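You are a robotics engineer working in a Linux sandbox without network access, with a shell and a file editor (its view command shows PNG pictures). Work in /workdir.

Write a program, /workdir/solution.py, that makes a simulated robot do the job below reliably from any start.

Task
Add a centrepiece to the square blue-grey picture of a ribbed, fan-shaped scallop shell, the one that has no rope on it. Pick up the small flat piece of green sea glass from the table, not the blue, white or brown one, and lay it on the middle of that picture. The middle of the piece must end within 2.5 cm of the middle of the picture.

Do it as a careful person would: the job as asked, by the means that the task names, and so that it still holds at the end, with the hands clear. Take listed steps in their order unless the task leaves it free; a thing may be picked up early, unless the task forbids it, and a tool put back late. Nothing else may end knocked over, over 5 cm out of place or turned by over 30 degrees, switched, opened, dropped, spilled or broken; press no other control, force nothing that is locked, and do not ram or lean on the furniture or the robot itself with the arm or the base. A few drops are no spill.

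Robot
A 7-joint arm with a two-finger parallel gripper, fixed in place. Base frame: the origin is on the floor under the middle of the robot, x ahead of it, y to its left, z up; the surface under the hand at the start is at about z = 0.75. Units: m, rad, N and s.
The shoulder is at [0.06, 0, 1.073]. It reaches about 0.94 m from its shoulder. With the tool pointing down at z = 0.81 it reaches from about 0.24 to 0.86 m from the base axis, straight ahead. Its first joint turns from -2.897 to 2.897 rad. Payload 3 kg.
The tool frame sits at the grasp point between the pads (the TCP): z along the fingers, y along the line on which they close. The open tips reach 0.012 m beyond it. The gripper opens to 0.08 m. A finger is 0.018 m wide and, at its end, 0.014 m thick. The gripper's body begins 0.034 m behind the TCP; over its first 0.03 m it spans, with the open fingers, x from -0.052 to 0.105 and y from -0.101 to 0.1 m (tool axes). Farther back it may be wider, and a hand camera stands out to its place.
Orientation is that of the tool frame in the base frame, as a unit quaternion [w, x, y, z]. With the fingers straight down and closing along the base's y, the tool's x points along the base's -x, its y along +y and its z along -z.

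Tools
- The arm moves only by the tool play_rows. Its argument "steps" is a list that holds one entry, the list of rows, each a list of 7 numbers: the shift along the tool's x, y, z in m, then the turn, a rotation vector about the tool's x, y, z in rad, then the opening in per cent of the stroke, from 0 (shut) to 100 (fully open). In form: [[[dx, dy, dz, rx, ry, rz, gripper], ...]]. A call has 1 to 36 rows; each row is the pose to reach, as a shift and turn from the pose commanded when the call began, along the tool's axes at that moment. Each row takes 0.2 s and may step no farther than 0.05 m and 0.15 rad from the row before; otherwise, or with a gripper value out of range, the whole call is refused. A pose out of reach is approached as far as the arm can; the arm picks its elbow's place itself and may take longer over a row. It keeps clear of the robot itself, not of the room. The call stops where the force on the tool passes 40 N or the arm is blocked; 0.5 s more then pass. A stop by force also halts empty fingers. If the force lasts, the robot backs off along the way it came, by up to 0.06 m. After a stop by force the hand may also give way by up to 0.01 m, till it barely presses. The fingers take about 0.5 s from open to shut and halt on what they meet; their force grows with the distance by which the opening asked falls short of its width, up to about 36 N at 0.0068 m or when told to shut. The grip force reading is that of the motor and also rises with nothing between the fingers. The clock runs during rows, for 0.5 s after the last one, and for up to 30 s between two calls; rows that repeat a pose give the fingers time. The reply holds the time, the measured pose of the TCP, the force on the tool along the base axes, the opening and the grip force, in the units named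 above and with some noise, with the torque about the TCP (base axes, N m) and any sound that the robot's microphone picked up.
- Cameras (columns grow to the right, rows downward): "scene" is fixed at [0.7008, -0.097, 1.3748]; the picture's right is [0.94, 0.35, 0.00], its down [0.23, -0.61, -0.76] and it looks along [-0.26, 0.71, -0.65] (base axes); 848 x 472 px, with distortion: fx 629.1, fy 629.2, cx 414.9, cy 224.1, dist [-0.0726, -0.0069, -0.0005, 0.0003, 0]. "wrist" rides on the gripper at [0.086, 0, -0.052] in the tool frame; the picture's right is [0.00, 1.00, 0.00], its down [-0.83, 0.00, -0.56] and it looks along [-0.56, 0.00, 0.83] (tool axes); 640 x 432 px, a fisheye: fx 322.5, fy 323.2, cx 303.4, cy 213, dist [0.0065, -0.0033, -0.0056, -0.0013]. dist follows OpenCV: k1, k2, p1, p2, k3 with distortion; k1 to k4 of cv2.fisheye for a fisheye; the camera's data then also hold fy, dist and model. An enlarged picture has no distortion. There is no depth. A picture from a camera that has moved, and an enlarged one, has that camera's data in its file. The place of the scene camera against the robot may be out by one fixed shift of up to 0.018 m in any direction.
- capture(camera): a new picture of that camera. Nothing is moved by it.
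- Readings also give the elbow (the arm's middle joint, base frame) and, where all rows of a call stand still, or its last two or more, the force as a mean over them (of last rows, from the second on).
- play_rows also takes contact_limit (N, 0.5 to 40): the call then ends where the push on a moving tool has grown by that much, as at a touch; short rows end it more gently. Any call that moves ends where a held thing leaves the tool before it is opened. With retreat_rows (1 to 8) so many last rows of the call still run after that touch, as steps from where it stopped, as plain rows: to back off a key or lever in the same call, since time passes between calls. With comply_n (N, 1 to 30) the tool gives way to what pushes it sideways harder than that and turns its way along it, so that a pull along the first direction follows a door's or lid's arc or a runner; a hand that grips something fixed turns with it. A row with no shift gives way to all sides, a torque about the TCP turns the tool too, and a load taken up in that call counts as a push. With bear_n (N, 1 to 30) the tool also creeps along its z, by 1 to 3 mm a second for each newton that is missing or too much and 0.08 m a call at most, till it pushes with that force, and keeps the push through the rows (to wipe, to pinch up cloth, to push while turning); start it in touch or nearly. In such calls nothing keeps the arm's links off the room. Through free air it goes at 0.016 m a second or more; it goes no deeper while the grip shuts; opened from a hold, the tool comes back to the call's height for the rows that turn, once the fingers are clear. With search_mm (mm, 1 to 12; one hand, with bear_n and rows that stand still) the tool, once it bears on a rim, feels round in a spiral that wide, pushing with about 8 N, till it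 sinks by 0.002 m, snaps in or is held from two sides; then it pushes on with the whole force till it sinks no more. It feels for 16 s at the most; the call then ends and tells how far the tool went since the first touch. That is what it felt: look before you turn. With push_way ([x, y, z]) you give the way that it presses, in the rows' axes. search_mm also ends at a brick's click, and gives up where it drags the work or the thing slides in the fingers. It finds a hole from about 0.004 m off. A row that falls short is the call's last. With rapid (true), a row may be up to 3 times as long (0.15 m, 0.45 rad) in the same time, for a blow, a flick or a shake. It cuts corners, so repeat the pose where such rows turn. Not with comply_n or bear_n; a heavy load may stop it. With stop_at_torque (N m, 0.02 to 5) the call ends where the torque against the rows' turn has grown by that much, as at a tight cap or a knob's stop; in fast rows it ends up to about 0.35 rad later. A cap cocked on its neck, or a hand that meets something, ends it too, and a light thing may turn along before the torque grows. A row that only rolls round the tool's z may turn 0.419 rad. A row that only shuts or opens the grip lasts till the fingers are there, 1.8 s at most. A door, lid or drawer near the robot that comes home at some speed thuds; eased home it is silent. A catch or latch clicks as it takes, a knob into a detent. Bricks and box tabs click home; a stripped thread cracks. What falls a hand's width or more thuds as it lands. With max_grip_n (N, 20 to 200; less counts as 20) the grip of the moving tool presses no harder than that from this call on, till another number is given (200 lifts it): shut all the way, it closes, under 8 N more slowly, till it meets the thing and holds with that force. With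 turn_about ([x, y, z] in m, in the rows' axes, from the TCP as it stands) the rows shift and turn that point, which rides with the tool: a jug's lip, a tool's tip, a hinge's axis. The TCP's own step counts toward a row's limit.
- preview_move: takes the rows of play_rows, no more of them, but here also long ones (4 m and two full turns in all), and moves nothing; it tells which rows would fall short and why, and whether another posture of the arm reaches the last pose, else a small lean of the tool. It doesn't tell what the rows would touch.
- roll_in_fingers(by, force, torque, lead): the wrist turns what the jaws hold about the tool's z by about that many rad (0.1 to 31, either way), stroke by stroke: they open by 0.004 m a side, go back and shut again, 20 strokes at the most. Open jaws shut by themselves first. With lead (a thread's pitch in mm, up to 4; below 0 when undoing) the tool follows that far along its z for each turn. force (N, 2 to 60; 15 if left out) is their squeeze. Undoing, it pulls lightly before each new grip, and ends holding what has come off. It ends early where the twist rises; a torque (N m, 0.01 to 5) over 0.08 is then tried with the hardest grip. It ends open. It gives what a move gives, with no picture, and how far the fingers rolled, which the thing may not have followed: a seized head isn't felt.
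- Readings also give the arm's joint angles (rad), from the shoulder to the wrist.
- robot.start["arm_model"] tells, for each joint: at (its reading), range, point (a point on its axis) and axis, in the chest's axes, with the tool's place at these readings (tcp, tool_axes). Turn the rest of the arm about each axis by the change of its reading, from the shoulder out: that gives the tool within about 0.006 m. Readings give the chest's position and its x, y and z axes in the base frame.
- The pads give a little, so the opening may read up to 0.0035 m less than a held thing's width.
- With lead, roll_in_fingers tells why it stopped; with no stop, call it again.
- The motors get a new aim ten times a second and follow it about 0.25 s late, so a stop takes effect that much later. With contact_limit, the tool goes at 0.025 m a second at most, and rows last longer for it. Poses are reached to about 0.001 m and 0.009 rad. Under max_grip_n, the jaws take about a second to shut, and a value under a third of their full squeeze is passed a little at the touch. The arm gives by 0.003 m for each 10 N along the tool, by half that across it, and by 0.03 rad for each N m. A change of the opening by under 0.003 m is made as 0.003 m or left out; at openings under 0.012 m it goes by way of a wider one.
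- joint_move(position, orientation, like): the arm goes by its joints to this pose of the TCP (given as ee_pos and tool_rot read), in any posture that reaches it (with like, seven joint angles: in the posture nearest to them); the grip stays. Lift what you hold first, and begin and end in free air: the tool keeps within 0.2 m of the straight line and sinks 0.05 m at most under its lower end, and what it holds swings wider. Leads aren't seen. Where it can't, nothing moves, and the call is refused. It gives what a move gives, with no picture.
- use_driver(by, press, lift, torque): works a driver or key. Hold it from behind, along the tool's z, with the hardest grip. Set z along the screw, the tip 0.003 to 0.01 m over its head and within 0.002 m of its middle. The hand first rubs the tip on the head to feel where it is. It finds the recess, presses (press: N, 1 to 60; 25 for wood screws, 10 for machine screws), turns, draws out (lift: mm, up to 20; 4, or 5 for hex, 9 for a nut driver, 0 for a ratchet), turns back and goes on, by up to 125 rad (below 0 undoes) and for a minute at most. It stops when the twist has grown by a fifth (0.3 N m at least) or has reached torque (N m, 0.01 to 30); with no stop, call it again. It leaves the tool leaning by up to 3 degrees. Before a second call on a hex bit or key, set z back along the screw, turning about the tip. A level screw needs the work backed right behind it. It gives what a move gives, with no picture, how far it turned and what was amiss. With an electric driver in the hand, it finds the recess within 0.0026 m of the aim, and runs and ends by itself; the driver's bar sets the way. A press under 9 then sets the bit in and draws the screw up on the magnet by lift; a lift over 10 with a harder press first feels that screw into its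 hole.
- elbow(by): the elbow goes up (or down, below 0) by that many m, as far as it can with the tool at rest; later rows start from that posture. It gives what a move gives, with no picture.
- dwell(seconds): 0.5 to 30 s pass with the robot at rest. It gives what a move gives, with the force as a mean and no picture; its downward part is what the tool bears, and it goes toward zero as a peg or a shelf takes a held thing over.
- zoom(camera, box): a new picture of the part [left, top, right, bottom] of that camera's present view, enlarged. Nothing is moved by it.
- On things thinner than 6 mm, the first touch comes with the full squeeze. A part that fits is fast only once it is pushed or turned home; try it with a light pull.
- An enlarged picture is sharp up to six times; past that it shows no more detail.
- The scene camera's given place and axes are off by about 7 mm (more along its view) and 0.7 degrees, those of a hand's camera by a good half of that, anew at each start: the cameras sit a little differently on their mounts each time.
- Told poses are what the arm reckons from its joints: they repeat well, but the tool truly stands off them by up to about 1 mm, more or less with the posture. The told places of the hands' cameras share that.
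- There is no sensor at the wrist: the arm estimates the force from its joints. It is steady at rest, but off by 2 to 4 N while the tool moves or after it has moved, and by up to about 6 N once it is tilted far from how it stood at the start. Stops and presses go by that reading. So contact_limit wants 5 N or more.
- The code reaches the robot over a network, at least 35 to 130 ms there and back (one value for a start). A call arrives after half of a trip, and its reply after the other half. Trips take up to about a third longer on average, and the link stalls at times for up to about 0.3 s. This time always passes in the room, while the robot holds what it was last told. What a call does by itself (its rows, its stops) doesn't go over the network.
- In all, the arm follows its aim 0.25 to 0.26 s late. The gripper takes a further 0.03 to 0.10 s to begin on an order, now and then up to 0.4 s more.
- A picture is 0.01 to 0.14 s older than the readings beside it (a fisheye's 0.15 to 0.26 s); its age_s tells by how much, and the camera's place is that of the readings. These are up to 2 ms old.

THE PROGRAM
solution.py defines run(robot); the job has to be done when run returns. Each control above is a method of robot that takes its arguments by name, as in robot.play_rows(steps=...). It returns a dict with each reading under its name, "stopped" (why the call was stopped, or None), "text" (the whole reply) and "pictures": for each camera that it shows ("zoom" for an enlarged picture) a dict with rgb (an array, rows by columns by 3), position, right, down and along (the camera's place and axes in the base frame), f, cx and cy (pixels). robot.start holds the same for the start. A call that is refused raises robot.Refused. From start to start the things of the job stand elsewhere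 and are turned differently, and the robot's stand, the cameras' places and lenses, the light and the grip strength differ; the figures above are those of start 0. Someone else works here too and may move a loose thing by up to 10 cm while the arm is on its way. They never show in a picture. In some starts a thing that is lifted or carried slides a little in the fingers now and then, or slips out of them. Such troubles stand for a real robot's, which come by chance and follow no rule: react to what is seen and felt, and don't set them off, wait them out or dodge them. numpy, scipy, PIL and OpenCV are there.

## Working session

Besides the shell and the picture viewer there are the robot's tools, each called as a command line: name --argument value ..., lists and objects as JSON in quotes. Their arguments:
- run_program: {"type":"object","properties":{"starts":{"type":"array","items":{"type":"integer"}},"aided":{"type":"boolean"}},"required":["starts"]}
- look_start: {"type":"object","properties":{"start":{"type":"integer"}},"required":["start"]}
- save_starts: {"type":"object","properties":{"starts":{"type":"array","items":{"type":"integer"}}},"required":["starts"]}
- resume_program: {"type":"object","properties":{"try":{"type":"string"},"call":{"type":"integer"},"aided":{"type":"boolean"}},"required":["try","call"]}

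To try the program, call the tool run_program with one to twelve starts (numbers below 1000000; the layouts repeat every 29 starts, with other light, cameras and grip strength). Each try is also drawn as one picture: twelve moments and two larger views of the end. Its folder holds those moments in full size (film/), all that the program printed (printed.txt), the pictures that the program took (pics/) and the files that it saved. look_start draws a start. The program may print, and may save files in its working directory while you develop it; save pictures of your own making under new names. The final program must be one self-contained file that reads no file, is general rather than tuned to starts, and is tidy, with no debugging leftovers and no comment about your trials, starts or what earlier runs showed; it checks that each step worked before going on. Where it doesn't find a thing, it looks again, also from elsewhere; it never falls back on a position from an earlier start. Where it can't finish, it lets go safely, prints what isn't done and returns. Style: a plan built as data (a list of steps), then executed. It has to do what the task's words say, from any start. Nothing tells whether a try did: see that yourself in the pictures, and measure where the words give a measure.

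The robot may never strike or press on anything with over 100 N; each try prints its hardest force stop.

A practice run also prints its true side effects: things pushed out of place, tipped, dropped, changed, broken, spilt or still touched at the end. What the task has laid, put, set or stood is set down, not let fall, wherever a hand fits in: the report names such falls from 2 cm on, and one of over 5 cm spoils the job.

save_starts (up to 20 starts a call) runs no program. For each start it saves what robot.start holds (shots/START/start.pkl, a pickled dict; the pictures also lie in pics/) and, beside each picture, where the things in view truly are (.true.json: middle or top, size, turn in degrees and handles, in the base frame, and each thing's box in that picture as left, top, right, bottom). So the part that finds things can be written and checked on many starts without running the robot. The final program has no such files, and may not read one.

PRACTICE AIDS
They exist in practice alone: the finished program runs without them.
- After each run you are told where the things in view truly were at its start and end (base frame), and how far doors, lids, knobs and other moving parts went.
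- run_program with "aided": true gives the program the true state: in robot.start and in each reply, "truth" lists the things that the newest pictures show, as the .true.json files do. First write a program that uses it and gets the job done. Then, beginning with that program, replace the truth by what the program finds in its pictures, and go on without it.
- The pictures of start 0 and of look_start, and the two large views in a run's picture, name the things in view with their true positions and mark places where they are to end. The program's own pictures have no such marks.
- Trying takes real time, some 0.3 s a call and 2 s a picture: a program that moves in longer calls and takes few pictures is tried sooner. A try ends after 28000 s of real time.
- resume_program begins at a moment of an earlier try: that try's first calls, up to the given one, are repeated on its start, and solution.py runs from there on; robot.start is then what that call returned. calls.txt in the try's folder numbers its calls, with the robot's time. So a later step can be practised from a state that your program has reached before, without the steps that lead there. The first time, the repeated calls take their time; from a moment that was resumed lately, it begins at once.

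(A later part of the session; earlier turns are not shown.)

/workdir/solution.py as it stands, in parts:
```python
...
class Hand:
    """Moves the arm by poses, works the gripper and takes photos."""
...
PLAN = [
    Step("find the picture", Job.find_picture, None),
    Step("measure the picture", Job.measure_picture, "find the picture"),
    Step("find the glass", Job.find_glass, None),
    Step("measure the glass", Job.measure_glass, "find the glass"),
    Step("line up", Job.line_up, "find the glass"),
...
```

```bash
cd /workdir && wc -l solution.py && sed -n 1,420p solution.py
```

```text
805 solution.py
"""Lay the green sea glass on the middle of the scallop picture.

The job is the list PLAN at the end of this file. Every step checks its own
result and, where that is bad, names the step from which to go on.
Lengths are in metres and angles in radians, in the robot's base frame.
"""
from collections import namedtuple

import cv2
import numpy as np
from scipy import ndimage, optimize
from scipy.spatial.transform import Rotation

# The things of the job.
TABLE_Z = 0.75
PICTURE_Z = TABLE_Z + 0.017
GLASS_LENGTH, GLASS_WIDTH, GLASS_THICKNESS = 0.031, 0.022, 0.006
FLAT_THINGS_Z = TABLE_Z + 0.025       # pictures, rope and shells stay under this
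CUP_Z, CUP_RADIUS = TABLE_Z + 0.044, 0.028
GOAL_RADIUS = 0.025

# The scallop's dark outline and ribs, about the middle of its square picture.
SCALLOP_CORNERS = 0.001 * np.array([
    (-2, 68), (16, 66), (31, 60), (48, 50), (61, 38), (71, 24), (77, 10), (79, -4),
    (71, -14), (66, -25), (67, -40), (67, -54), (63, -62), (48, -67), (34, -71),
    (20, -78), (8, -82), (-2, -79), (-12, -69), (-24, -62), (-42, -57), (-51, -50),
    (-66, -35), (-77, -22), (-80, -5), (-79, 10), (-75, 24), (-67, 37), (-51, 51),
    (-35, 61), (-20, 66)])
SCALLOP_RIBS = 0.001 * np.array([
    [(-66, -31), (-25, -41)], [(-77, -4), (-40, -26)], [(-66, 28), (-22, -17)],
    [(-49, 49), (-17, -5)], [(-20, 61), (-7, 16)], [(4, 62), (7, 17)],
    [(27, 59), (24, 30)], [(48, 45), (39, 20)]])
HINGE_BEADS = ((0.036, -0.050), 0.020)  # middle and radius of the heap of teal beads
BARE_FAN = ((-0.040, 0.012), 0.030)     # the same for the ribbed part with few beads

# The robot.
SHOULDER = np.array([0.06, 0.0, 1.073])
ARM_LENGTH = 0.719                      # shoulder to wrist, stretched
WRIST_BEHIND, WRIST_ASIDE = 0.207, 0.088
STROKE = 0.08
TIP, FINGER_WIDTH, FINGER_THICKNESS = 0.012, 0.018, 0.014
TWIST_RANGE = (-1.6, 3.2)               # turns of the hand that the last joint allows
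GRIP_N, TOUCH_N = 25, 6

# Heights of the tool.
SEARCH_Z = TABLE_Z + 0.28
LOOK_Z = TABLE_Z + 0.14
CARRY_Z = TABLE_Z + 0.05
HOVER = 0.038

Scallop = namedtuple("Scallop", "xy turn scale")
Glass = namedtuple("Glass", "xy z outline misfit")
Grasp = namedtuple("Grasp", "pose opening")


class StepFailed(Exception):
    """A step's own check found that it did not work."""


# ---------------------------------------------------------------- geometry

def unit(angle):
    return np.array([np.cos(angle), np.sin(angle)])


def turned(points, angle):
    c, s = unit(angle)
    return np.asarray(points) @ np.array([[c, s], [-s, c]])


def distance(a, b):
    return float(np.linalg.norm(np.subtract(a, b)))


def bearing(xy):
    return float(np.arctan2(xy[1] - SHOULDER[1], xy[0] - SHOULDER[0]))


def grid(xs, ys):
    return np.array([(x, y) for x in xs for y in ys])


def make_pose(xy, z, twist, lean=(0.0, 0.0)):
    """A pose is [x, y, z, yaw, lean x, lean y].

    At twist 0 the hand's camera is on the robot's side and looks outward.
    The lean is the way in which the fingers point off the vertical.
    """
    return np.array([xy[0], xy[1], z, bearing(xy) + twist, lean[0], lean[1]])


def rotation(pose):
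    lean = Rotation.from_rotvec([pose[5], -pose[4], 0.0])
    return lean * Rotation.from_euler("z", pose[3]) * Rotation.from_quat([0, 1, 0, 0])


def at_height(pose, z):
    return np.concatenate([pose[:2], [z], pose[3:]])


def shifted_to(pose, xy):
    """The same hold on another place: the hand swings round with the arm."""
    swing = bearing(xy) - bearing(pose)
    return np.array([xy[0], xy[1], pose[2], pose[3] + swing, *turned(pose[4:], swing)])


def spare_reach(pose):
    """By how much the arm could still stretch at this pose."""
    along = rotation(pose).apply([0, 0, 1])
    to_flange = pose[:3] - WRIST_BEHIND * along - SHOULDER
    axial = to_flange @ along
    radial = np.linalg.norm(to_flange - axial * along) - WRIST_ASIDE
    return ARM_LENGTH - float(np.hypot(axial, radial))


def within_reach(pose, most_lean=0.4):
    """The pose, leant outward and then drawn in as far as the arm needs."""
    pose, outward = pose.copy(), unit(bearing(pose))
    while spare_reach(pose) < 0.012 and np.hypot(*(pose[:2] - SHOULDER[:2])) > 0.4:
        if pose[4:] @ outward < most_lean:
            pose[4:] += 0.03 * outward
        else:
            pose[:2] -= 0.005 * outward
    return pose


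def tip_depth(pose):
    """How far the lowest corner of a fingertip lies under the tool's point."""
    lean = np.hypot(*pose[4:])
    return TIP * np.cos(lean) + FINGER_WIDTH / 2 * np.sin(lean)


# ------------------------------------------------------------------ seeing

class Photo:
    """A camera's picture, with its colours as logarithms relative to white."""

    def __init__(self, picture, hand=None):
        """hand is given for a picture of the camera that rides on it."""
        self.data = picture
        self.position = np.asarray(picture["position"], float)
        self.fingers = None
        if hand:
            self.position = self.position + hand.rotation.apply(hand.camera_shift)
            gap = 0.0 if hand.holding else hand.state["opening"]
            self.fingers = np.asarray(hand.state["ee_pos"]), hand.rotation.as_matrix(), gap
        self.axes = np.array([picture[name] for name in ("right", "down", "along")])
        rgb = np.asarray(picture["rgb"], np.float32) + 2
        pixels = rgb[::4, ::4].reshape(-1, 3)
        light = pixels.mean(axis=1)
        neutral = ((pixels.max(axis=1) < 1.3 * pixels.min(axis=1)) & (pixels.max(axis=1) < 254)
                   & (light > 0.6 * np.percentile(light, 90)))
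        white = np.median(pixels[neutral], axis=0) if neutral.sum() > 50 else np.full(3, 220.0)
        self.colours = np.log(rgb / white).astype(np.float32)

    def project(self, points):
        """Columns and rows of these points, and whether the picture shows them."""
        x, y, z = np.moveaxis((points - self.position) @ self.axes.T, -1, 0)
        k = self.data.get("dist", np.zeros(5))
        off_axis = np.hypot(x, y) + 1e-9
        angle = np.arctan2(off_axis, z)
        if self.data.get("model") == "fisheye":
            gain = angle * np.polyval([k[3], k[2], k[1], k[0], 1], angle ** 2) / off_axis
            a, b = gain * x, gain * y
        else:
            a, b = x / np.maximum(z, 0.01), y / np.maximum(z, 0.01)
            r2 = a * a + b * b
            gain = np.polyval([k[4], k[1], k[0], 1], r2)
            a, b = (a * gain + 2 * k[2] * a * b + k[3] * (r2 + 2 * a * a),
                    b * gain + 2 * k[3] * a * b + k[2] * (r2 + 2 * b * b))
        u = self.data["f"] * a + self.data["cx"]
        v = self.data.get("fy", self.data["f"]) * b + self.data["cy"]
        rows, columns = self.colours.shape[:2]
        shown = (angle < 1.0) & (u >= 0) & (u <= columns - 1) & (v >= 0) & (v <= rows - 1)
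        if self.fingers:
            shown &= ~self.behind_fingers(points)
        return np.clip(u, 0, columns - 1), np.clip(v, 0, rows - 1), shown

    def behind_fingers(self, points):
        tool, axes, gap = self.fingers
        eye, rays = (self.position - tool) @ axes, (points - self.position) @ axes
        to_front = (FINGER_WIDTH / 2 - eye[0]) / np.minimum(rays[..., 0], -1e-6)
        aside = np.abs(eye[1] + to_front * rays[..., 1]) - gap / 2
        depth = eye[2] + to_front * rays[..., 2]
        reach = TIP + (0.003 if gap else 0.012)
        inner, outer = -0.002 - 0.1 * gap, 0.019 if gap else 0.029
        return (depth < -0.022) | ((depth < reach) & (inner < aside) & (aside < outer))

    def colours_at(self, points):
        """Colours at a two-dimensional array of points, and whether they are shown."""
        u, v, shown = self.project(points)
        colours = cv2.remap(self.colours, u.astype(np.float32), v.astype(np.float32),
                            cv2.INTER_LINEAR)
        return colours * shown[..., None].astype(np.float32), shown


class TopView:
    """A square of a level plane, redrawn from a photo as seen from straight above."""

    def __init__(self, photo, centre, half, z, cell):
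        steps = np.arange(-half, half, cell)
        self.origin, self.cell = np.asarray(centre[:2]) - half, cell
        x, y = np.meshgrid(centre[0] + steps, centre[1] + steps)
        self.colours, shown = photo.colours_at(np.dstack([x, y, np.full_like(x, z)]))
        self.shown = shown.astype(np.float32)

    def to_base(self, pixels):
        return self.origin + self.cell * np.asarray(pixels, float)

    def sample(self, image, points):
        columns, rows = ((points - self.origin) / self.cell).T
        return ndimage.map_coordinates(image, [rows, columns], output=float, order=1)

    def blur(self, image, sigma):
        return cv2.GaussianBlur(image.astype(np.float32), (0, 0), sigma / self.cell)

    def morph(self, image, operation, radius):
        size = 2 * max(1, round(radius / self.cell)) + 1
        disc = cv2.getStructuringElement(cv2.MORPH_ELLIPSE, (size, size))
        return cv2.morphologyEx(image, operation, disc)

    def dark_lines(self):
        """From 0 to 1: how much darker a thin line is than both of its sides."""
        light = self.blur(self.colours.mean(axis=2), 0.0007)
        darker = self.morph(light, cv2.MORPH_BLACKHAT, 0.004)
        return np.clip(darker / 0.25, 0, 1) * self.morph(self.shown, cv2.MORPH_ERODE, 0.003)

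    def blobs(self, mask):
        """The convex outlines of a mask's blobs, with the share of each that is filled."""
        contours, _ = cv2.findContours(mask, cv2.RETR_EXTERNAL, cv2.CHAIN_APPROX_SIMPLE)
        for contour in contours:
            hull = cv2.convexHull(contour)
            moments = cv2.moments(hull)
            if moments["m00"] > 4:
                middle = self.to_base([moments["m10"] / moments["m00"],
                                       moments["m01"] / moments["m00"]])
                yield (middle, self.to_base(hull[:, 0]) - middle,
                       cv2.contourArea(contour) / moments["m00"])


def scallop_lines():
    """Points on the scallop's outline and ribs, and points on the plain paint beside them."""
    outline = np.stack([SCALLOP_CORNERS, np.roll(SCALLOP_CORNERS, -1, axis=0)], axis=1)
    on, beside = [], []
    for start, end in np.concatenate([outline, SCALLOP_RIBS]):
        length = distance(start, end)
        count = round(length / 0.005)
        points = start + np.outer((np.arange(count) + 0.5) / count, end - start)
        on.append(points)
        beside.append(points + 0.006 * turned(end - start, np.pi / 2) / length)
    return np.concatenate(on), np.concatenate(beside)


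def disc_points(middle, radius):
    points = grid(*[np.arange(-radius, radius, 0.004)] * 2)
    return points[np.hypot(*points.T) < radius] + middle


def tealness(colours):
    return np.clip((colours[..., 1] - colours[..., 0] - 0.05) / 0.25, 0, 1)


def guess_scallops(photo, centre, half):
    """The likeliest places and turns of a fan-shaped outline with beads at its hinge."""
    view = TopView(photo, centre, half + 0.09, PICTURE_Z, 0.002)
    lines, teal = (view.blur(image, 0.003)[::2, ::2].copy()
                   for image in (view.dark_lines(), tealness(view.colours)))
    cell, size = 2 * view.cell, 51

    def stencil(wanted, unwanted, turn):
        kernel = np.zeros((size, size), np.float32)
        for points, sign in ((wanted, 1), (unwanted, -1)):
            columns, rows = np.round(turned(points, turn) / cell).astype(int).T + size // 2
            np.add.at(kernel, (rows, columns), sign / len(points))
        return kernel

    drawing, beads = scallop_lines(), (disc_points(*HINGE_BEADS), disc_points(*BARE_FAN))
    turns = np.radians(np.arange(0, 360, 10))
    scores = np.array([cv2.filter2D(lines, -1, stencil(*drawing, turn))
                       + 0.2 * cv2.filter2D(teal, -1, stencil(*beads, turn)) for turn in turns])
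    peaks = np.argwhere(scores == ndimage.maximum_filter(scores, (7, 13, 13), mode="wrap"))
    peaks = peaks[np.argsort(-scores[tuple(peaks.T)])[:3]]
    return [(view.to_base([2 * column, 2 * row]), turns[k]) for k, row, column in peaks]


def fit_scallop(photo, xy, turn):
    """Fit the drawing from a guess. Gives the share of its lines that is truly there, too."""
    view = TopView(photo, xy, 0.135, PICTURE_Z, 0.001)
    lines, (on, beside) = view.dark_lines(), scallop_lines()
    dark = view.blur(lines, 0.001)

    def placed(points, fit):
        return xy + 0.01 * fit[:2] + (1 + 0.1 * fit[3]) * turned(points, turn + 0.1 * fit[2])

    def matches(fit):
        return view.sample(dark, placed(on, fit)) - view.sample(dark, placed(beside, fit))

    def best_shift(twist_and_size):
        fit, reach = np.array([0, 0, *twist_and_size]), 16

        def patches(image, points):
            columns, rows = np.round((placed(points, fit) - view.origin) / view.cell).astype(int).T
            windows = np.lib.stride_tricks.sliding_window_view(image, (2 * reach + 1,) * 2)
            return windows[rows - reach, columns - reach, ::2, ::2]

        scores = (patches(dark, on) - patches(dark, beside)).mean(axis=0)
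        row, column = np.unravel_index(scores.argmax(), scores.shape)
        return scores.max(), 0.1 * (2 * column - reach), 0.1 * (2 * row - reach), *twist_and_size

    fit = np.array(max(map(best_shift, grid(np.linspace(-4, 4, 21), np.linspace(-1.2, 1.2, 11))))[1:])
    simplex = fit + np.vstack([np.zeros(4), 0.1 * np.eye(4)])
    fit = optimize.minimize(lambda f: -matches(f).mean(), fit, method="Nelder-Mead",
                            options={"initial_simplex": simplex, "xatol": 0.005}).x
    shown = view.sample(view.shown, placed(on, fit)) * view.sample(view.shown, placed(beside, fit))
    present = np.sum(shown * np.clip(matches(fit) / 0.25, -1, 1)) / max(shown.sum(), 0.7 * len(on))
    return present, Scallop(placed(np.zeros(2), fit), turn + 0.1 * fit[2], 1 + 0.1 * fit[3])


def find_scallop(photo, centre, half):
    """The scallop picture within half of centre, or None."""
    fits = [fit_scallop(photo, *guess) for guess in guess_scallops(photo, centre, half)]
    present, scallop = max(fits, key=lambda fit: fit[0])
    return scallop if present > 0.62 else None


def is_green(colours):
    """Green as the glass is: blue glass and teal beads hold more blue, and the beads are dark."""
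    over_red, over_blue = colours[..., 1] - colours[..., 0], colours[..., 1] - colours[..., 2]
    return ((over_red > 0.17) & (over_blue > 0.07) & (over_blue > 0.22 * over_red)
            & (over_blue < 0.4) & (colours[..., 1] > -0.9))


def find_glass(photo, centre, half, z=TABLE_Z + GLASS_THICKNESS / 2):
    """The smooth green blobs of the glass's size within half of centre, best first."""
    view = TopView(photo, centre, half, z, float(np.clip(half / 300, 0.0005, 0.0015)))
    colours = view.blur(view.colours, 0.0005)
    green = is_green(colours)
    glint = (colours[..., 1] > -0.25) & (colours[..., 1] - colours[..., 0] > 0.06)
    glint &= view.morph(green.astype(np.uint8), cv2.MORPH_CLOSE, 0.004) > 0
    mask = ndimage.binary_fill_holes(green | glint).astype(np.uint8)
    mask = view.morph(mask, cv2.MORPH_OPEN, 0.0035)
    speckle = np.abs(colours[..., 1] - view.blur(colours[..., 1], 0.002))
    found = []
    for middle, outline, filled in view.blobs(mask):
        sides = cv2.minAreaRect((1000 * outline).astype(np.float32))[1]
        width, length = 0.001 * np.sort(sides) + view.cell
        rim = middle + 1.5 * outline
        inside = middle + np.concatenate([share * outline for share in (0.2, 0.45, 0.7)])
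        misfit = (abs(np.log(length / GLASS_LENGTH)) + abs(np.log(width / GLASS_WIDTH))
                  + 2 * (1 - filled) + 5 * np.median(view.sample(speckle, inside))
                  + view.sample(mask, rim).mean())
        whole = view.sample(view.shown, middle + 1.1 * outline).min() > 0.5
        if whole and misfit < 1.0:
            found.append(Glass(middle, z, outline, misfit))
    return sorted(found, key=lambda glass: glass.misfit)


def find_cups(photo):
    """The middles of black things of a cup's size, which stand taller than the rest."""
    view = TopView(photo, photo.position, 0.4, CUP_Z - 0.01, 0.002)
    black = (view.colours.max(axis=2) < -1.1) & (view.colours[..., 0] - view.colours[..., 2] < 0.3)
    mask = view.morph(black.astype(np.uint8), cv2.MORPH_CLOSE, 0.004)
    cups = []
    for middle, outline, _ in view.blobs(view.morph(mask, cv2.MORPH_OPEN, 0.012)):
        whole = view.sample(view.shown, middle + 1.2 * outline).min() > 0.5
        if whole and 0.018 < np.hypot(*outline.T).max() < 0.06:
            cups.append(middle)
    return cups


def clutter_round(photo, glass):
    """A top view round the glass, and in it the edges of things that fingers could land on."""
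    view = TopView(photo, glass.xy, 0.06, glass.z, 0.0005)
    colours = view.blur(view.colours, 0.001)
    edges = view.morph(colours, cv2.MORPH_GRADIENT, 0.0015).max(axis=2) > 0.16
    wood = (colours[..., 0] - colours[..., 2] > 0.4).astype(np.uint8)
    wood = view.morph(view.morph(wood, cv2.MORPH_OPEN, 0.009), cv2.MORPH_DILATE, 0.007)
    itself = np.zeros_like(wood)
    corners = (glass.xy + glass.outline - view.origin) / view.cell
    cv2.fillConvexPoly(itself, np.round(corners).astype(np.int32), 1)
    itself = view.morph(itself, cv2.MORPH_DILATE, 0.006)
    return view, (edges & (wood == 0) & (itself == 0)).astype(np.float32)


def triangulate(photos, sightings):
    """The point nearest to the rays through the sightings, and by how much they miss it."""
    rays = [np.append(s.xy, s.z) - photo.position for photo, s in zip(photos, sightings)]
    across = [np.eye(3) - np.outer(ray, ray) / (ray @ ray) for ray in rays]
    point = np.linalg.lstsq(sum(across), sum(a @ p.position for a, p in zip(across, photos)),
                            rcond=None)[0]
    return point, max(np.linalg.norm(a @ (point - p.position)) for a, p in zip(across, photos))


# ------------------------------------------------------- choosing a grasp

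def hand_underside(opening):
    """Points, in the tool frame, under the gripper's body, its cameras and its fingers."""
    body = np.concatenate([grid(np.linspace(-0.03, 0.03, 4), np.linspace(-0.1, 0.1, 11)),
                           grid([-0.052, 0.07, 0.09, 0.105], [-0.018, 0.0, 0.018])])
    reach = opening / 2 + FINGER_THICKNESS
    tips = grid([-FINGER_WIDTH / 2, FINGER_WIDTH / 2], [-reach, reach])
    return np.c_[body, np.full(len(body), -0.034)], np.c_[tips, np.full(len(tips), TIP)]


def grasp_pose(glass, twist, lean, aside):
    """The pose with the fingertips down beside the glass.

    The hand leans about the line on which it closes, so that both tips stay level,
    and then takes the glass nearer to the low corner of the pads.
    """
    forward = unit(bearing(glass.xy) + twist)
    pose = make_pose(glass.xy, 0.0, twist, lean * forward)
    towards_low_corner = np.clip(0.02 * lean, -0.004, 0.004)
    pose[:2] -= rotation(pose).apply([towards_low_corner + aside, 0, TIP - 0.003])[:2]
    pose[2] = glass.z - GLASS_THICKNESS / 2 + tip_depth(pose)
    return pose


def choose_grasp(glass, clutter, cups, failed):
    """The best grasp: across the narrow way, upright, in reach and clear of other things.
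```

```bash
cd /workdir && sed -n 420,1000p solution.py; ls dev runs
```

```text
    """The best grasp: across the narrow way, upright, in reach and clear of other things.

    failed lists the yaws of grasps that have gone wrong at this place.
    """
    options = []
    for twist in np.arange(*TWIST_RANGE, 0.08):
        yaw = bearing(glass.xy) + twist
        outline = turned(glass.outline, -yaw)
        width = np.ptp(outline[:, 1])
        opening = width + 0.012
        outer = opening / 2 + FINGER_THICKNESS + 0.002
        swept = grid(np.linspace(-0.010, 0.010, 9), np.linspace(-outer, outer, 41))
        body, tips = hand_underside(opening)
        base_cost = ((width - GLASS_WIDTH) / 0.009 + 0.08 * abs(twist - 0.3)
                     + sum(1.5 * np.cos(yaw - other) ** 8 for other in failed))
        for lean in np.sign(np.cos(twist)) * np.arange(0, 0.46, 0.05):
            for aside in (0.0, -0.004, 0.004) if lean == 0 else (0.0,):
                pose = grasp_pose(glass, twist, lean, aside)
                spare = spare_reach(pose)
                points = pose[:3] + rotation(pose).apply(np.concatenate([body, tips]))
                if spare < 0.002 or points[:len(body), 2].min() < FLAT_THINGS_Z:
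                    continue
                footprint = glass.xy + turned(swept + (aside, 0), yaw)
                blocked = min(view.sample(edges, footprint).mean() for view, edges in clutter)
                over_cup = max((np.max((CUP_Z + 0.004 - points[:, 2]).clip(0, 0.01) * (
                    np.hypot(*(points[:, :2] - cup).T) < CUP_RADIUS + 0.012)) for cup in cups),
                    default=0.0)
                cost = (base_cost + 4 * abs(lean) + 60 * abs(aside) + 80 * max(0, 0.014 - spare)
                        + min(2.5, 40 * blocked) + 3 * blocked + 300 * over_cup)
                options.append((cost, twist, lean, aside, opening))
            if spare > 0.014:
                break
    return min(options)[1:] if options else None


# ---------------------------------------------------------------- the hand

class Hand:
    """Moves the arm by poses, works the gripper and takes photos."""

    def __init__(self, robot):
        self.robot = robot
        self.state = robot.start
        self.opening = STROKE
        self.camera_shift = np.zeros(3)  # how far the hand's camera sits off, in the tool frame

    @property
    def rotation(self):
        w, x, y, z = self.state["tool_rot"]
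        return Rotation.from_quat([x, y, z, w])

    @property
    def pose(self):
        position, along = self.state["ee_pos"], self.rotation.apply([0, 0, 1])
        lean = along[:2] * np.arccos(np.clip(-along[2], -1, 1)) / max(np.hypot(*along[:2]), 1e-9)
        upright = Rotation.from_rotvec([-lean[1], lean[0], 0]) * self.rotation
        forward = upright.apply([-1, 0, 0])
        lowest = np.mean(TWIST_RANGE) - np.pi
        twist = np.arctan2(forward[1], forward[0]) - bearing(position)
        return make_pose(position, position[2], (twist - lowest) % (2 * np.pi) + lowest, lean)

    @property
    def holding(self):
        return self.opening == 0 and self.state["opening"] > 0.004

    def in_base(self, points):
        return self.state["ee_pos"] + self.rotation.apply(points)

    def play(self, rows, **options):
        grip = 100 * self.opening / STROKE
        rows = [[float(value) for value in (*row, grip)] for row in rows]
        self.state = self.robot.play_rows(steps=[rows], **options)
        return self.state["stopped"]

    def move(self, target, step=0.035, **options):
        """Go straight to a pose. Gives the reason if the move was stopped."""
        start = self.pose
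        change = target - start
        count = int(max(np.linalg.norm(change[:3]) / step, np.linalg.norm(change[3:]) / 0.12)) + 1
        path = [start + change * k / count for k in range(1, count + 1)] + [target]
        for first in range(0, len(path), 22):
            origin, inverse = self.state["ee_pos"], self.rotation.inv()
            stopped = self.play([[*inverse.apply(pose[:3] - origin),
                                  *(inverse * rotation(pose)).as_rotvec()]
                                 for pose in path[first:first + 22]], **options)
            if stopped:
                return stopped
        return None

    def travel(self, target):
        """Go to a pose through free air: up first, then over, then down."""
        clear_z = max(target[2], LOOK_Z - 0.02)
        if self.pose[2] < clear_z - 0.025:
            self.move(at_height(self.pose, clear_z - 0.02))
        stopped = self.move(at_height(target, clear_z))
        if not stopped and target[2] < clear_z:
            stopped = self.move(target)
        if stopped:
            raise StepFailed(f"the arm was stopped on its way ({stopped})")

    def feel_down(self, pose):
        """Lower the hand gently till it touches; pose is where that is expected."""
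        if self.pose[2] > pose[2] + 0.012:
            self.move(at_height(pose, pose[2] + 0.010), step=0.004, contact_limit=TOUCH_N)
        held = self.holding
        for _ in range(2):
            self.move(at_height(pose, pose[2] - 0.005), step=0.0012, contact_limit=TOUCH_N)
            if self.pose[2] < pose[2] + 0.004 or self.holding != held:
                break

    def set_opening(self, opening):
        self.opening = min(opening, STROKE)
        self.play([np.zeros(6)] * 2, max_grip_n=GRIP_N)
        for _ in range(4):
            if abs(self.state["opening"] - self.opening) < 0.003 or (
                    opening == 0 and self.state["finger_force"] > 0.4 * GRIP_N):
                break
            self.play([np.zeros(6)] * 2)

    def photo(self, camera="wrist"):
        picture = self.robot.capture(camera=camera)["pictures"][camera]
        return Photo(picture, self if camera == "wrist" else None)

    def green_between_fingers(self):
        across = grid(np.linspace(-0.012, 0.012, 13), np.linspace(-0.007, 0.007, 8))
        points = self.in_base(np.c_[across, np.full(len(across), TIP - 0.004)])
        return is_green(self.photo().colours_at(points[None])[0]).mean() > 0.3


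# ----------------------------------------------------------------- the job

class Job:
    """What is known so far, and the steps of the plan."""

    def __init__(self, robot):
        self.hand = Hand(robot)
        scene = Photo(robot.start["pictures"]["scene"])
        self.first_photos = [scene, Photo(robot.start["pictures"]["wrist"], self.hand)]
        drop = (TABLE_Z - scene.position[2]) / scene.axes[2, 2]
        self.work_area = (scene.position + drop * scene.axes[2])[:2]
        self.picture_xy = None
        self.glass_xy = None
        self.glass = None
        self.clutter = []
        self.cups = []
        self.grasp = None
        self.held_height = TIP     # from the tool's point down to the held glass's underside
        self.failed_grasps = []    # places and yaws
        self.false_glass = []      # places where a nearer look showed no glass
        self.laid = 0
        self.off_middle = None

    def look_at(self, xy, twist, z=LOOK_Z):
        self.hand.travel(within_reach(make_pose(xy, z, twist)))
        photo = self.hand.photo()
        self.cups += find_cups(photo)
        return photo

    def photos_to_search(self, last_seen):
        """Ever more photos: those at hand, then new ones from above several places."""
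        if last_seen is None:
            yield from self.first_photos
        else:
            yield self.look_at(last_seen, 0.0, LOOK_Z + 0.06)
        middle = self.work_area if last_seen is None else last_seen
        sideways = 0.2 * unit(bearing(self.work_area) + np.pi / 2)
        for place in (middle, self.work_area + sideways, self.work_area - sideways):
            for twist in (0.0, 1.5, 3.0, -1.4):
                yield self.look_at(place, twist, SEARCH_Z)
            yield self.hand.photo("scene")

    def sight_glass(self, near):
        """Look at the glass from two sides. Gives the photos and where it lies in each."""
        photos, sightings = [], []
        twists = (-0.5, 1.1)
        for twist in sorted(twists, key=lambda t: abs(bearing(near) + t - self.hand.pose[3])):
            photo = self.look_at(near, twist)
            found = find_glass(photo, near, 0.15)
            if not found:
                raise StepFailed("no green glass shows where it was expected")
            near = found[0].xy
            photos.append(photo)
            sightings.append(found[0])
        point, miss = triangulate(photos, sightings)
        self.glass_xy = near
        if miss > 0.003 or not -0.006 < point[2] - TABLE_Z < 0.045:
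            return photos, None
        z = TABLE_Z + GLASS_THICKNESS / 2 if point[2] < TABLE_Z + 0.008 else point[2]
        sightings = [find_glass(photo, point, 0.035, z) for photo in photos]
        return photos, [found[0] for found in sightings] if all(sightings) else None

    def find_picture(self):
        for photo in self.photos_to_search(self.picture_xy):
            scallop = find_scallop(photo, self.work_area, 0.7)
            if scallop:
                self.picture_xy = scallop.xy
                return
        raise StepFailed("the scallop picture was not found")

    def measure_picture(self):
        """Looks from three sides give the picture's middle and how the camera truly sits."""
        equations, places, rises = [], [], []
        for twist in (-0.9, 0.3, 1.5):
            photo = self.look_at(self.picture_xy, twist, LOOK_Z + 0.02)
            scallop = find_scallop(photo, self.picture_xy, 0.1)
            if not scallop:
                raise StepFailed("the scallop picture does not show from near by")
            foot, height = photo.position[:2], photo.position[2] - PICTURE_Z
            self.picture_xy = foot + (scallop.xy - foot) / scallop.scale
            equations.append(np.c_[np.eye(2), -self.hand.rotation.as_matrix()[:2, :2]])
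            places.append(self.picture_xy)
            rises.append(height * (1 / scallop.scale - 1))
        equations, places = np.concatenate(equations), np.concatenate(places)
        solution = np.linalg.lstsq(equations, places, rcond=None)[0]
        if np.abs(equations @ solution - places).max() > 0.003:
            raise StepFailed("the looks at the picture do not agree")
        self.picture_xy = solution[:2]
        self.hand.camera_shift += np.append(solution[2:], -np.mean(rises))

    def find_glass(self):
        for photo in self.photos_to_search(self.glass_xy):
            for glass in find_glass(photo, self.work_area, 0.7):
                in_reach = distance(glass.xy, SHOULDER[:2]) < 0.92
                if in_reach and sum(distance(glass.xy, xy) < 0.04 for xy in self.false_glass) < 2:
                    self.glass_xy = glass.xy
                    return
        raise StepFailed("the green sea glass was not found")

    def measure_glass(self):
        try:
            photos, sightings = self.sight_glass(self.glass_xy)
        except StepFailed:
            self.false_glass.append(self.glass_xy)
            raise
        if not sightings:
            raise StepFailed("the two looks at the glass do not agree")
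        middle = np.mean([glass.xy for glass in sightings], axis=0)
        self.glass = min(sightings, key=lambda glass: glass.misfit)._replace(xy=middle)
        self.glass_xy = middle
        self.clutter = [clutter_round(*pair) for pair in zip(photos, sightings)]

    def line_up(self):
        """Hover over the glass and see that it still lies as it was measured."""
        failed = [yaw for xy, yaw in self.failed_grasps if distance(xy, self.glass.xy) < 0.015]
        choice = choose_grasp(self.glass, self.clutter, self.cups, failed)
        if choice is None:
            raise StepFailed("the glass lies out of reach")
        twist, lean, aside, opening = choice
        pose = grasp_pose(self.glass, twist, lean, aside)
        self.hand.set_opening(opening)
        self.hand.travel(at_height(pose, pose[2] + HOVER))
        found = find_glass(self.hand.photo(), self.glass.xy, 0.15, self.glass.z)
        if found:
            self.glass_xy = found[0].xy
        if not found or distance(found[0].xy, self.glass.xy) > 0.005:
            raise StepFailed("the glass no longer lies where it was measured")
        middle = (found[0].xy + self.glass.xy) / 2
        self.grasp = Grasp(grasp_pose(self.glass._replace(xy=middle), twist, lean, aside), opening)

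    def grip(self):
        hand, pose = self.hand, self.grasp.pose
        self.failed_grasps.append((self.glass.xy, pose[3]))
        hand.feel_down(pose)
        on_table = self.glass.z < TABLE_Z + GLASS_THICKNESS
        if hand.pose[2] > pose[2] + (0.004 if on_table else 0.007):
            raise StepFailed("the fingers met something before they were down")
        if not hand.green_between_fingers():
            raise StepFailed("the glass is not between the fingers")
        hand.set_opening(0)
        if not 0.6 * GLASS_WIDTH < hand.state["opening"] < 1.15 * GLASS_LENGTH:
            hand.set_opening(self.grasp.opening)
            raise StepFailed("the fingers did not close on the glass")
        self.held_height = tip_depth(pose) + max(0.0, hand.pose[2] - pose[2])

    def carry_to(self, xy, z=CARRY_Z):
        """Carry the glass low over the table to a place, or higher where a cup is in the way."""
        hand = self.hand
        way = np.linspace(hand.pose[:2], xy, 30)
        if any(np.hypot(*(way - cup).T).min() < CUP_RADIUS + 0.04 for cup in self.cups):
            z = max(z, CUP_Z + 0.03)
        z = max(z, hand.pose[2])
        under_tool = hand.rotation.apply([0, 0, TIP - 0.003])[:2]
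        target = at_height(shifted_to(hand.pose, xy - under_tool), PICTURE_Z + self.held_height)
        target = within_reach(target, most_lean=0.3)
        stopped = None
        if hand.pose[2] < z - 0.003:
            stopped = hand.move(at_height(hand.pose, z), step=0.015)
        if not stopped and hand.holding:
            stopped = hand.move(at_height(target, z), step=0.025)
        self.glass_xy = hand.pose[:2]
        if not hand.holding:
            raise StepFailed("the glass slipped out of the fingers")
        if stopped:
            raise StepFailed(f"the arm was stopped while carrying ({stopped})")
        return target

    def carry(self):
        self.carry_to(self.picture_xy, max(CARRY_Z, self.hand.pose[2] + 0.02))
        self.failed_grasps.clear()

    def set_down(self):
        """See the picture once more, centre the glass over it and lower it till it rests."""
        hand = self.hand
        for z in (CARRY_Z, CARRY_Z, CARRY_Z + 0.05, LOOK_Z + 0.06, LOOK_Z + 0.06):
            self.carry_to(self.picture_xy, z)
            scallop = find_scallop(hand.photo(), self.picture_xy, 0.15)
            if scallop:
                moved = distance(scallop.xy, self.picture_xy) > 0.005
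                self.picture_xy = scallop.xy
                if not moved:
                    break
        else:
            raise StepFailed("the scallop picture is not under the hand")
        pose = self.carry_to(self.picture_xy)
        hand.feel_down(at_height(pose, pose[2] + 0.002))
        if not hand.holding:
            raise StepFailed("the glass slipped out of the fingers")
        if hand.pose[2] > pose[2] + 0.016:
            raise StepFailed("the hand met something above the picture")
        hand.set_opening(hand.state["opening"] + 0.014)
        self.laid += 1

    def check(self):
        """Measure, with the hand clear, how far the glass lies from the picture's middle."""
        photos, sightings = self.sight_glass(self.picture_xy)
        scallops = [find_scallop(photo, self.picture_xy, 0.15) for photo in photos]
        offsets = [distance(glass.xy, scallop.xy)
                   for glass, scallop in zip(sightings or [], scallops) if scallop]
        if not offsets:
            raise StepFailed("the glass could not be measured against the picture")
        self.picture_xy = [scallop for scallop in scallops if scallop][-1].xy
        self.off_middle = float(np.mean(offsets))
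        if self.off_middle > (0.6 if self.laid < 3 else 0.9) * GOAL_RADIUS:
            raise StepFailed(f"the glass lies {100 * self.off_middle:.1f} cm off the middle")

    def withdraw(self):
        """Put a held glass back where it was taken from, then lift the open hand clear."""
        hand = self.hand
        if hand.holding:
            hand.move(at_height(hand.pose, max(hand.pose[2], CARRY_Z)))
            hand.move(at_height(self.grasp.pose, hand.pose[2]), step=0.025)
            hand.feel_down(self.grasp.pose)
            hand.set_opening(self.grasp.opening)
        if hand.pose[2] < LOOK_Z - 0.01:
            hand.move(at_height(hand.pose, LOOK_Z))
        if hand.opening < STROKE:
            hand.set_opening(STROKE)


Step = namedtuple("Step", "name action retry_from")

PLAN = [
    Step("find the picture", Job.find_picture, None),
    Step("measure the picture", Job.measure_picture, "find the picture"),
    Step("find the glass", Job.find_glass, None),
    Step("measure the glass", Job.measure_glass, "find the glass"),
    Step("line up", Job.line_up, "find the glass"),
    Step("grip", Job.grip, "find the glass"),
    Step("carry", Job.carry, "find the glass"),
    Step("set down", Job.set_down, "find the picture"),
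    Step("check", Job.check, "find the glass"),
]
MOST_RETRIES = 14


def run(robot):
    job = Job(robot)
    names = [step.name for step in PLAN]
    index = retries = 0
    while index < len(PLAN):
        step = PLAN[index]
        try:
            step.action(job)
            index += 1
        except (StepFailed, robot.Refused) as trouble:
            print(f"{step.name}: {trouble}")
            job.withdraw()
            retries += 1
            if step.retry_from is None or retries > MOST_RETRIES:
                print("Not done: the green sea glass is not known to lie on the middle of the "
                      f"scallop picture. Steps left: {', '.join(names[index:])}.")
                return
            index = names.index(step.retry_from)
    job.withdraw()
    print(f"Done: the green sea glass lies {100 * job.off_middle:.1f} cm from the middle "
          "of the scallop picture.")
dev:
a.png
aided.py
avg.npy
b.png
ev_glass.py
ev_sc2.py
ev_scallop.py
geo.py
o1
o2
sc0.pkl
sc1.pkl
scene_0.png
scene_12.png
scene_18.png
scene_6.png
sheet.py
t1.py
t2.py
t3.py
tab.py
vis_scallop.py
wrist_0.png
wrist_12.png
wrist_18.png
wrist_6.png

runs:
002_start0
002_start2
002_start4
003_start1
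003_start10
003_start11
003_start12
003_start13
003_start14
003_start3
003_start5
003_start6
003_start7
003_start8
003_start9
006_start0
```

```bash
cd /workdir && sed -i 's/present > 0.62/present > 0.58/' solution.py && cp solution.py dev/main.py && cat > dev/tail.py <<'EOF'


# ---- development tracing
import time as _time
np.set_printoptions(precision=4, suppress=True, linewidth=200)


def _trace():
    def wrap_step(step):
        def action(job):
            t = _time.process_time()
            try:
                step.action(job)
            finally:
                h = job.hand
                print(f"[{h.state['clock']:.1f}s cpu {_time.process_time()-t:.1f}] {step.name}: pose {h.pose} open {h.state['opening']:.4f} pic {job.picture_xy} glass {job.glass_xy} shift {h.camera_shift}"
                      + (f" gz {job.glass.z:.4f} misfit {job.glass.misfit:.2f} cups {np.round(job.cups,3).tolist()}" if step.name == 'measure the glass' and job.glass else ""))
        return step._replace(action=action)
    PLAN[:] = [wrap_step(s) for s in PLAN]
    play = Hand.play
    def traced_play(self, rows, **o):
        r = play(self, rows, **o)
        if r or 'contact_limit' in o:
            print("   play", len(rows), o, '->', r, 'z %.4f' % self.state['ee_pos'][2], 'F', np.round(self.state['wrist_force'], 1))
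        return r
    Hand.play = traced_play
    global fit_scallop, find_scallop, choose_grasp, triangulate
    fs = find_scallop
    ff = fit_scallop
    best = []
    def traced_fit(*a):
        r = ff(*a); best.append(r[0]); return r
    def traced_fs(photo, c, h):
        best.clear()
        r = fs(photo, c, h)
        print("   scallop", np.round(best, 2), r and (r.xy, round(r.turn, 3), round(r.scale, 4)))
        return r
    fit_scallop, find_scallop = traced_fit, traced_fs
    cg = choose_grasp
    def traced_cg(*a):
        r = cg(*a); print("   grasp twist, lean, aside, opening", r and np.round(r, 4)); return r
    choose_grasp = traced_cg
    tr = triangulate
    def traced_tr(p, s):
        r = tr(p, s); print("   triangulate", r[0], 'miss %.4f' % r[1], [x.xy for x in s]); return r
    triangulate = traced_tr
_trace()
EOF
cat > dev/build.sh <<'EOF'
#!/bin/bash
cd /workdir
if [ "$1" = final ]; then cp dev/main.py solution.py; else cat dev/main.py dev/tail.py > solution.py; fi
python3 -c "import ast;ast.parse(open('/workdir/solution.py').read())" && echo built $1
EOF
chmod +x dev/build.sh && dev/build.sh
```

```text
built
```

run_program --starts '[0]'

```text
start 0: the program ran to its end; ended at 53 s after 32 calls; force stops 0; side effects: none; picture: runs/007_start0/film.png
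truly, at the start (base frame, m): green sea glass middle [0.476, 0.559, 0.753], turned 137.0 degrees; scallop canvas top [0.662, 0.384, 0.767], turned -180.0 degrees; nautilus picture middle [0.271, 0.459, 0.761], turned -177.0 degrees; blue sea glass middle [0.481, 0.5, 0.753], turned 180.0 degrees; hanging rope middle [0.338, 0.572, 0.772]; rope knot middle [0.277, 0.559, 0.78], turned 180.0 degrees; hanging rope middle [0.229, 0.603, 0.76]; scallop canvas middle [0.662, 0.384, 0.761], turned -180.0 degrees; black cup middle [0.682, 0.566, 0.772], turned 180.0 degrees; auger shell middle [0.452, 0.734, 0.757], turned -160.0 degrees; sand dollar middle [0.335, 0.75, 0.754], turned 180.0 degrees
truly, at the end (base frame, m): green sea glass middle [0.66, 0.385, 0.772], turned 117.0 degrees; scallop canvas top [0.662, 0.384, 0.767], turned -180.0 degrees; scallop canvas middle [0.662, 0.384, 0.761], turned -180.0 degrees; black cup middle [0.682, 0.566, 0.772], turned 180.0 degrees; blue sea glass middle [0.481, 0.5, 0.753], turned 180.0 degrees; paper plate middle [0.881, 0.548, 0.758], turned 180.0 degrees; teaspoon middle [0.735, 0.735, 0.757], turned -30.0 degrees; hanging rope middle [0.338, 0.572, 0.772]; bamboo skewer middle [1.05, 0.429, 0.762], turned -124.0 degrees; black brush middle [0.802, 0.755, 0.755], turned -41.0 degrees; pink scallop shell middle [0.63, 0.774, 0.756], turned -165.0 degrees; white scallop shell middle [0.555, 0.76, 0.756], turned 150.0 degrees; nautilus picture middle [0.271, 0.459, 0.761], turned -177.0 degrees; auger shell middle [0.452, 0.734, 0.757], turned -160.0 degrees; crushed glass jar lid middle [1.058, 0.583, 0.865], turned -172.0 degrees; rope knot middle [0.277, 0.559, 0.78], turned 180.0 degrees
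1 -0.0003 -0.0045] open 0.0800 pic [0.6622 0.3836] glass None shift [-0.0024  0.0026  0.0072]
[10.2s cpu 0.2] find the glass: pose [ 0.6634  0.3812  0.9105  2.0621 -0.0003 -0.0045] open 0.0800 pic [0.6622 0.3836] glass [0.4544 0.5741] shift [-0.0024  0.0026  0.0072]
   triangulate [0.4766 0.5575 0.7531] miss 0.0003 [array([0.4765, 0.5573]), array([0.4767, 0.5578])]
[17.4s cpu 0.3] measure the glass: pose [ 0.4772  0.5569  0.8908  0.4313 -0.0009  0.0039] open 0.0800 pic [0.6622 0.3836] glass [0.4766 0.5575] shift [-0.0024  0.0026  0.0072] gz 0.7530 misfit 0.16 cups [[0.692, 0.579]]
   grasp twist, lean, aside, opening [-1.28    0.      0.      0.0321]
[23.3s cpu 0.2] line up: pose [ 0.4772  0.5574  0.8    -0.3497  0.0039 -0.0007] open 0.0320 pic [0.6622 0.3836] glass [0.477  0.5571] shift [-0.0024  0.0026  0.0072]
   play 9 {'contact_limit': 6} -> None z 0.7718 F [-1.3 -0.2  0.5]
   play 14 {'contact_limit': 6} -> stopped in row 14: the force on the tool changed by as much as was asked; the commanded pose now lies on the row's line, as far along as the tool got z 0.7624 F [-0.9 -0.5 -1. ]
[31.3s cpu 0.0] grip: pose [ 0.4769  0.5576  0.7625 -0.3477 -0.0003 -0.002 ] open 0.0180 pic [0.6622 0.3836] glass [0.477  0.5571] shift [-0.0024  0.0026  0.0072]
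[35.7s cpu 0.0] carry: pose [ 0.6621  0.3828  0.8004 -0.7086  0.0026  0.0012] open 0.0180 pic [0.6622 0.3836] glass [0.6621 0.3828] shift [-0.0024  0.0026  0.0072]
   scallop [0.89 0.4  0.33] (array([0.663 , 0.3827]), np.float64(-0.003), np.float64(1.0016))
   play 4 {'contact_limit': 6} -> None z 0.7914 F [ 0.3 -0.3 -0.2]
   play 14 {'contact_limit': 6} -> stopped in row 12: the force on the tool changed by as much as was asked; the commanded pose now lies on the row's line, as far along as the tool got z 0.7830 F [ 0.6 -0.2  1. ]
[43.7s cpu 0.3] set down: pose [ 0.6632  0.3827  0.7829 -0.7086  0.0007  0.0019] open 0.0320 pic [0.663  0.3827] glass [0.6632 0.3832] shift [-0.0024  0.0026  0.0072]
   triangulate [0.6606 0.3839 0.7721] miss 0.0001 [array([0.6702, 0.3844]), array([0.6588, 0.3936])]
   scallop [0.94 0.21 0.18] (array([0.6621, 0.384 ]), np.float64(0.003), np.float64(1.0))
   scallop [0.96 0.36 0.17] (array([0.6621, 0.3837]), np.float64(-0.001), np.float64(1.0029))
[51.1s cpu 1.0] check: pose [ 0.6699  0.3837  0.8898  1.6614  0.0001 -0.0028] open 0.0320 pic [0.6621 0.3837] glass [0.6588 0.3936] shift [-0.0024  0.0026  0.0072]
Done: the green sea glass lies 0.2 cm from the middle of the scallop picture.
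```

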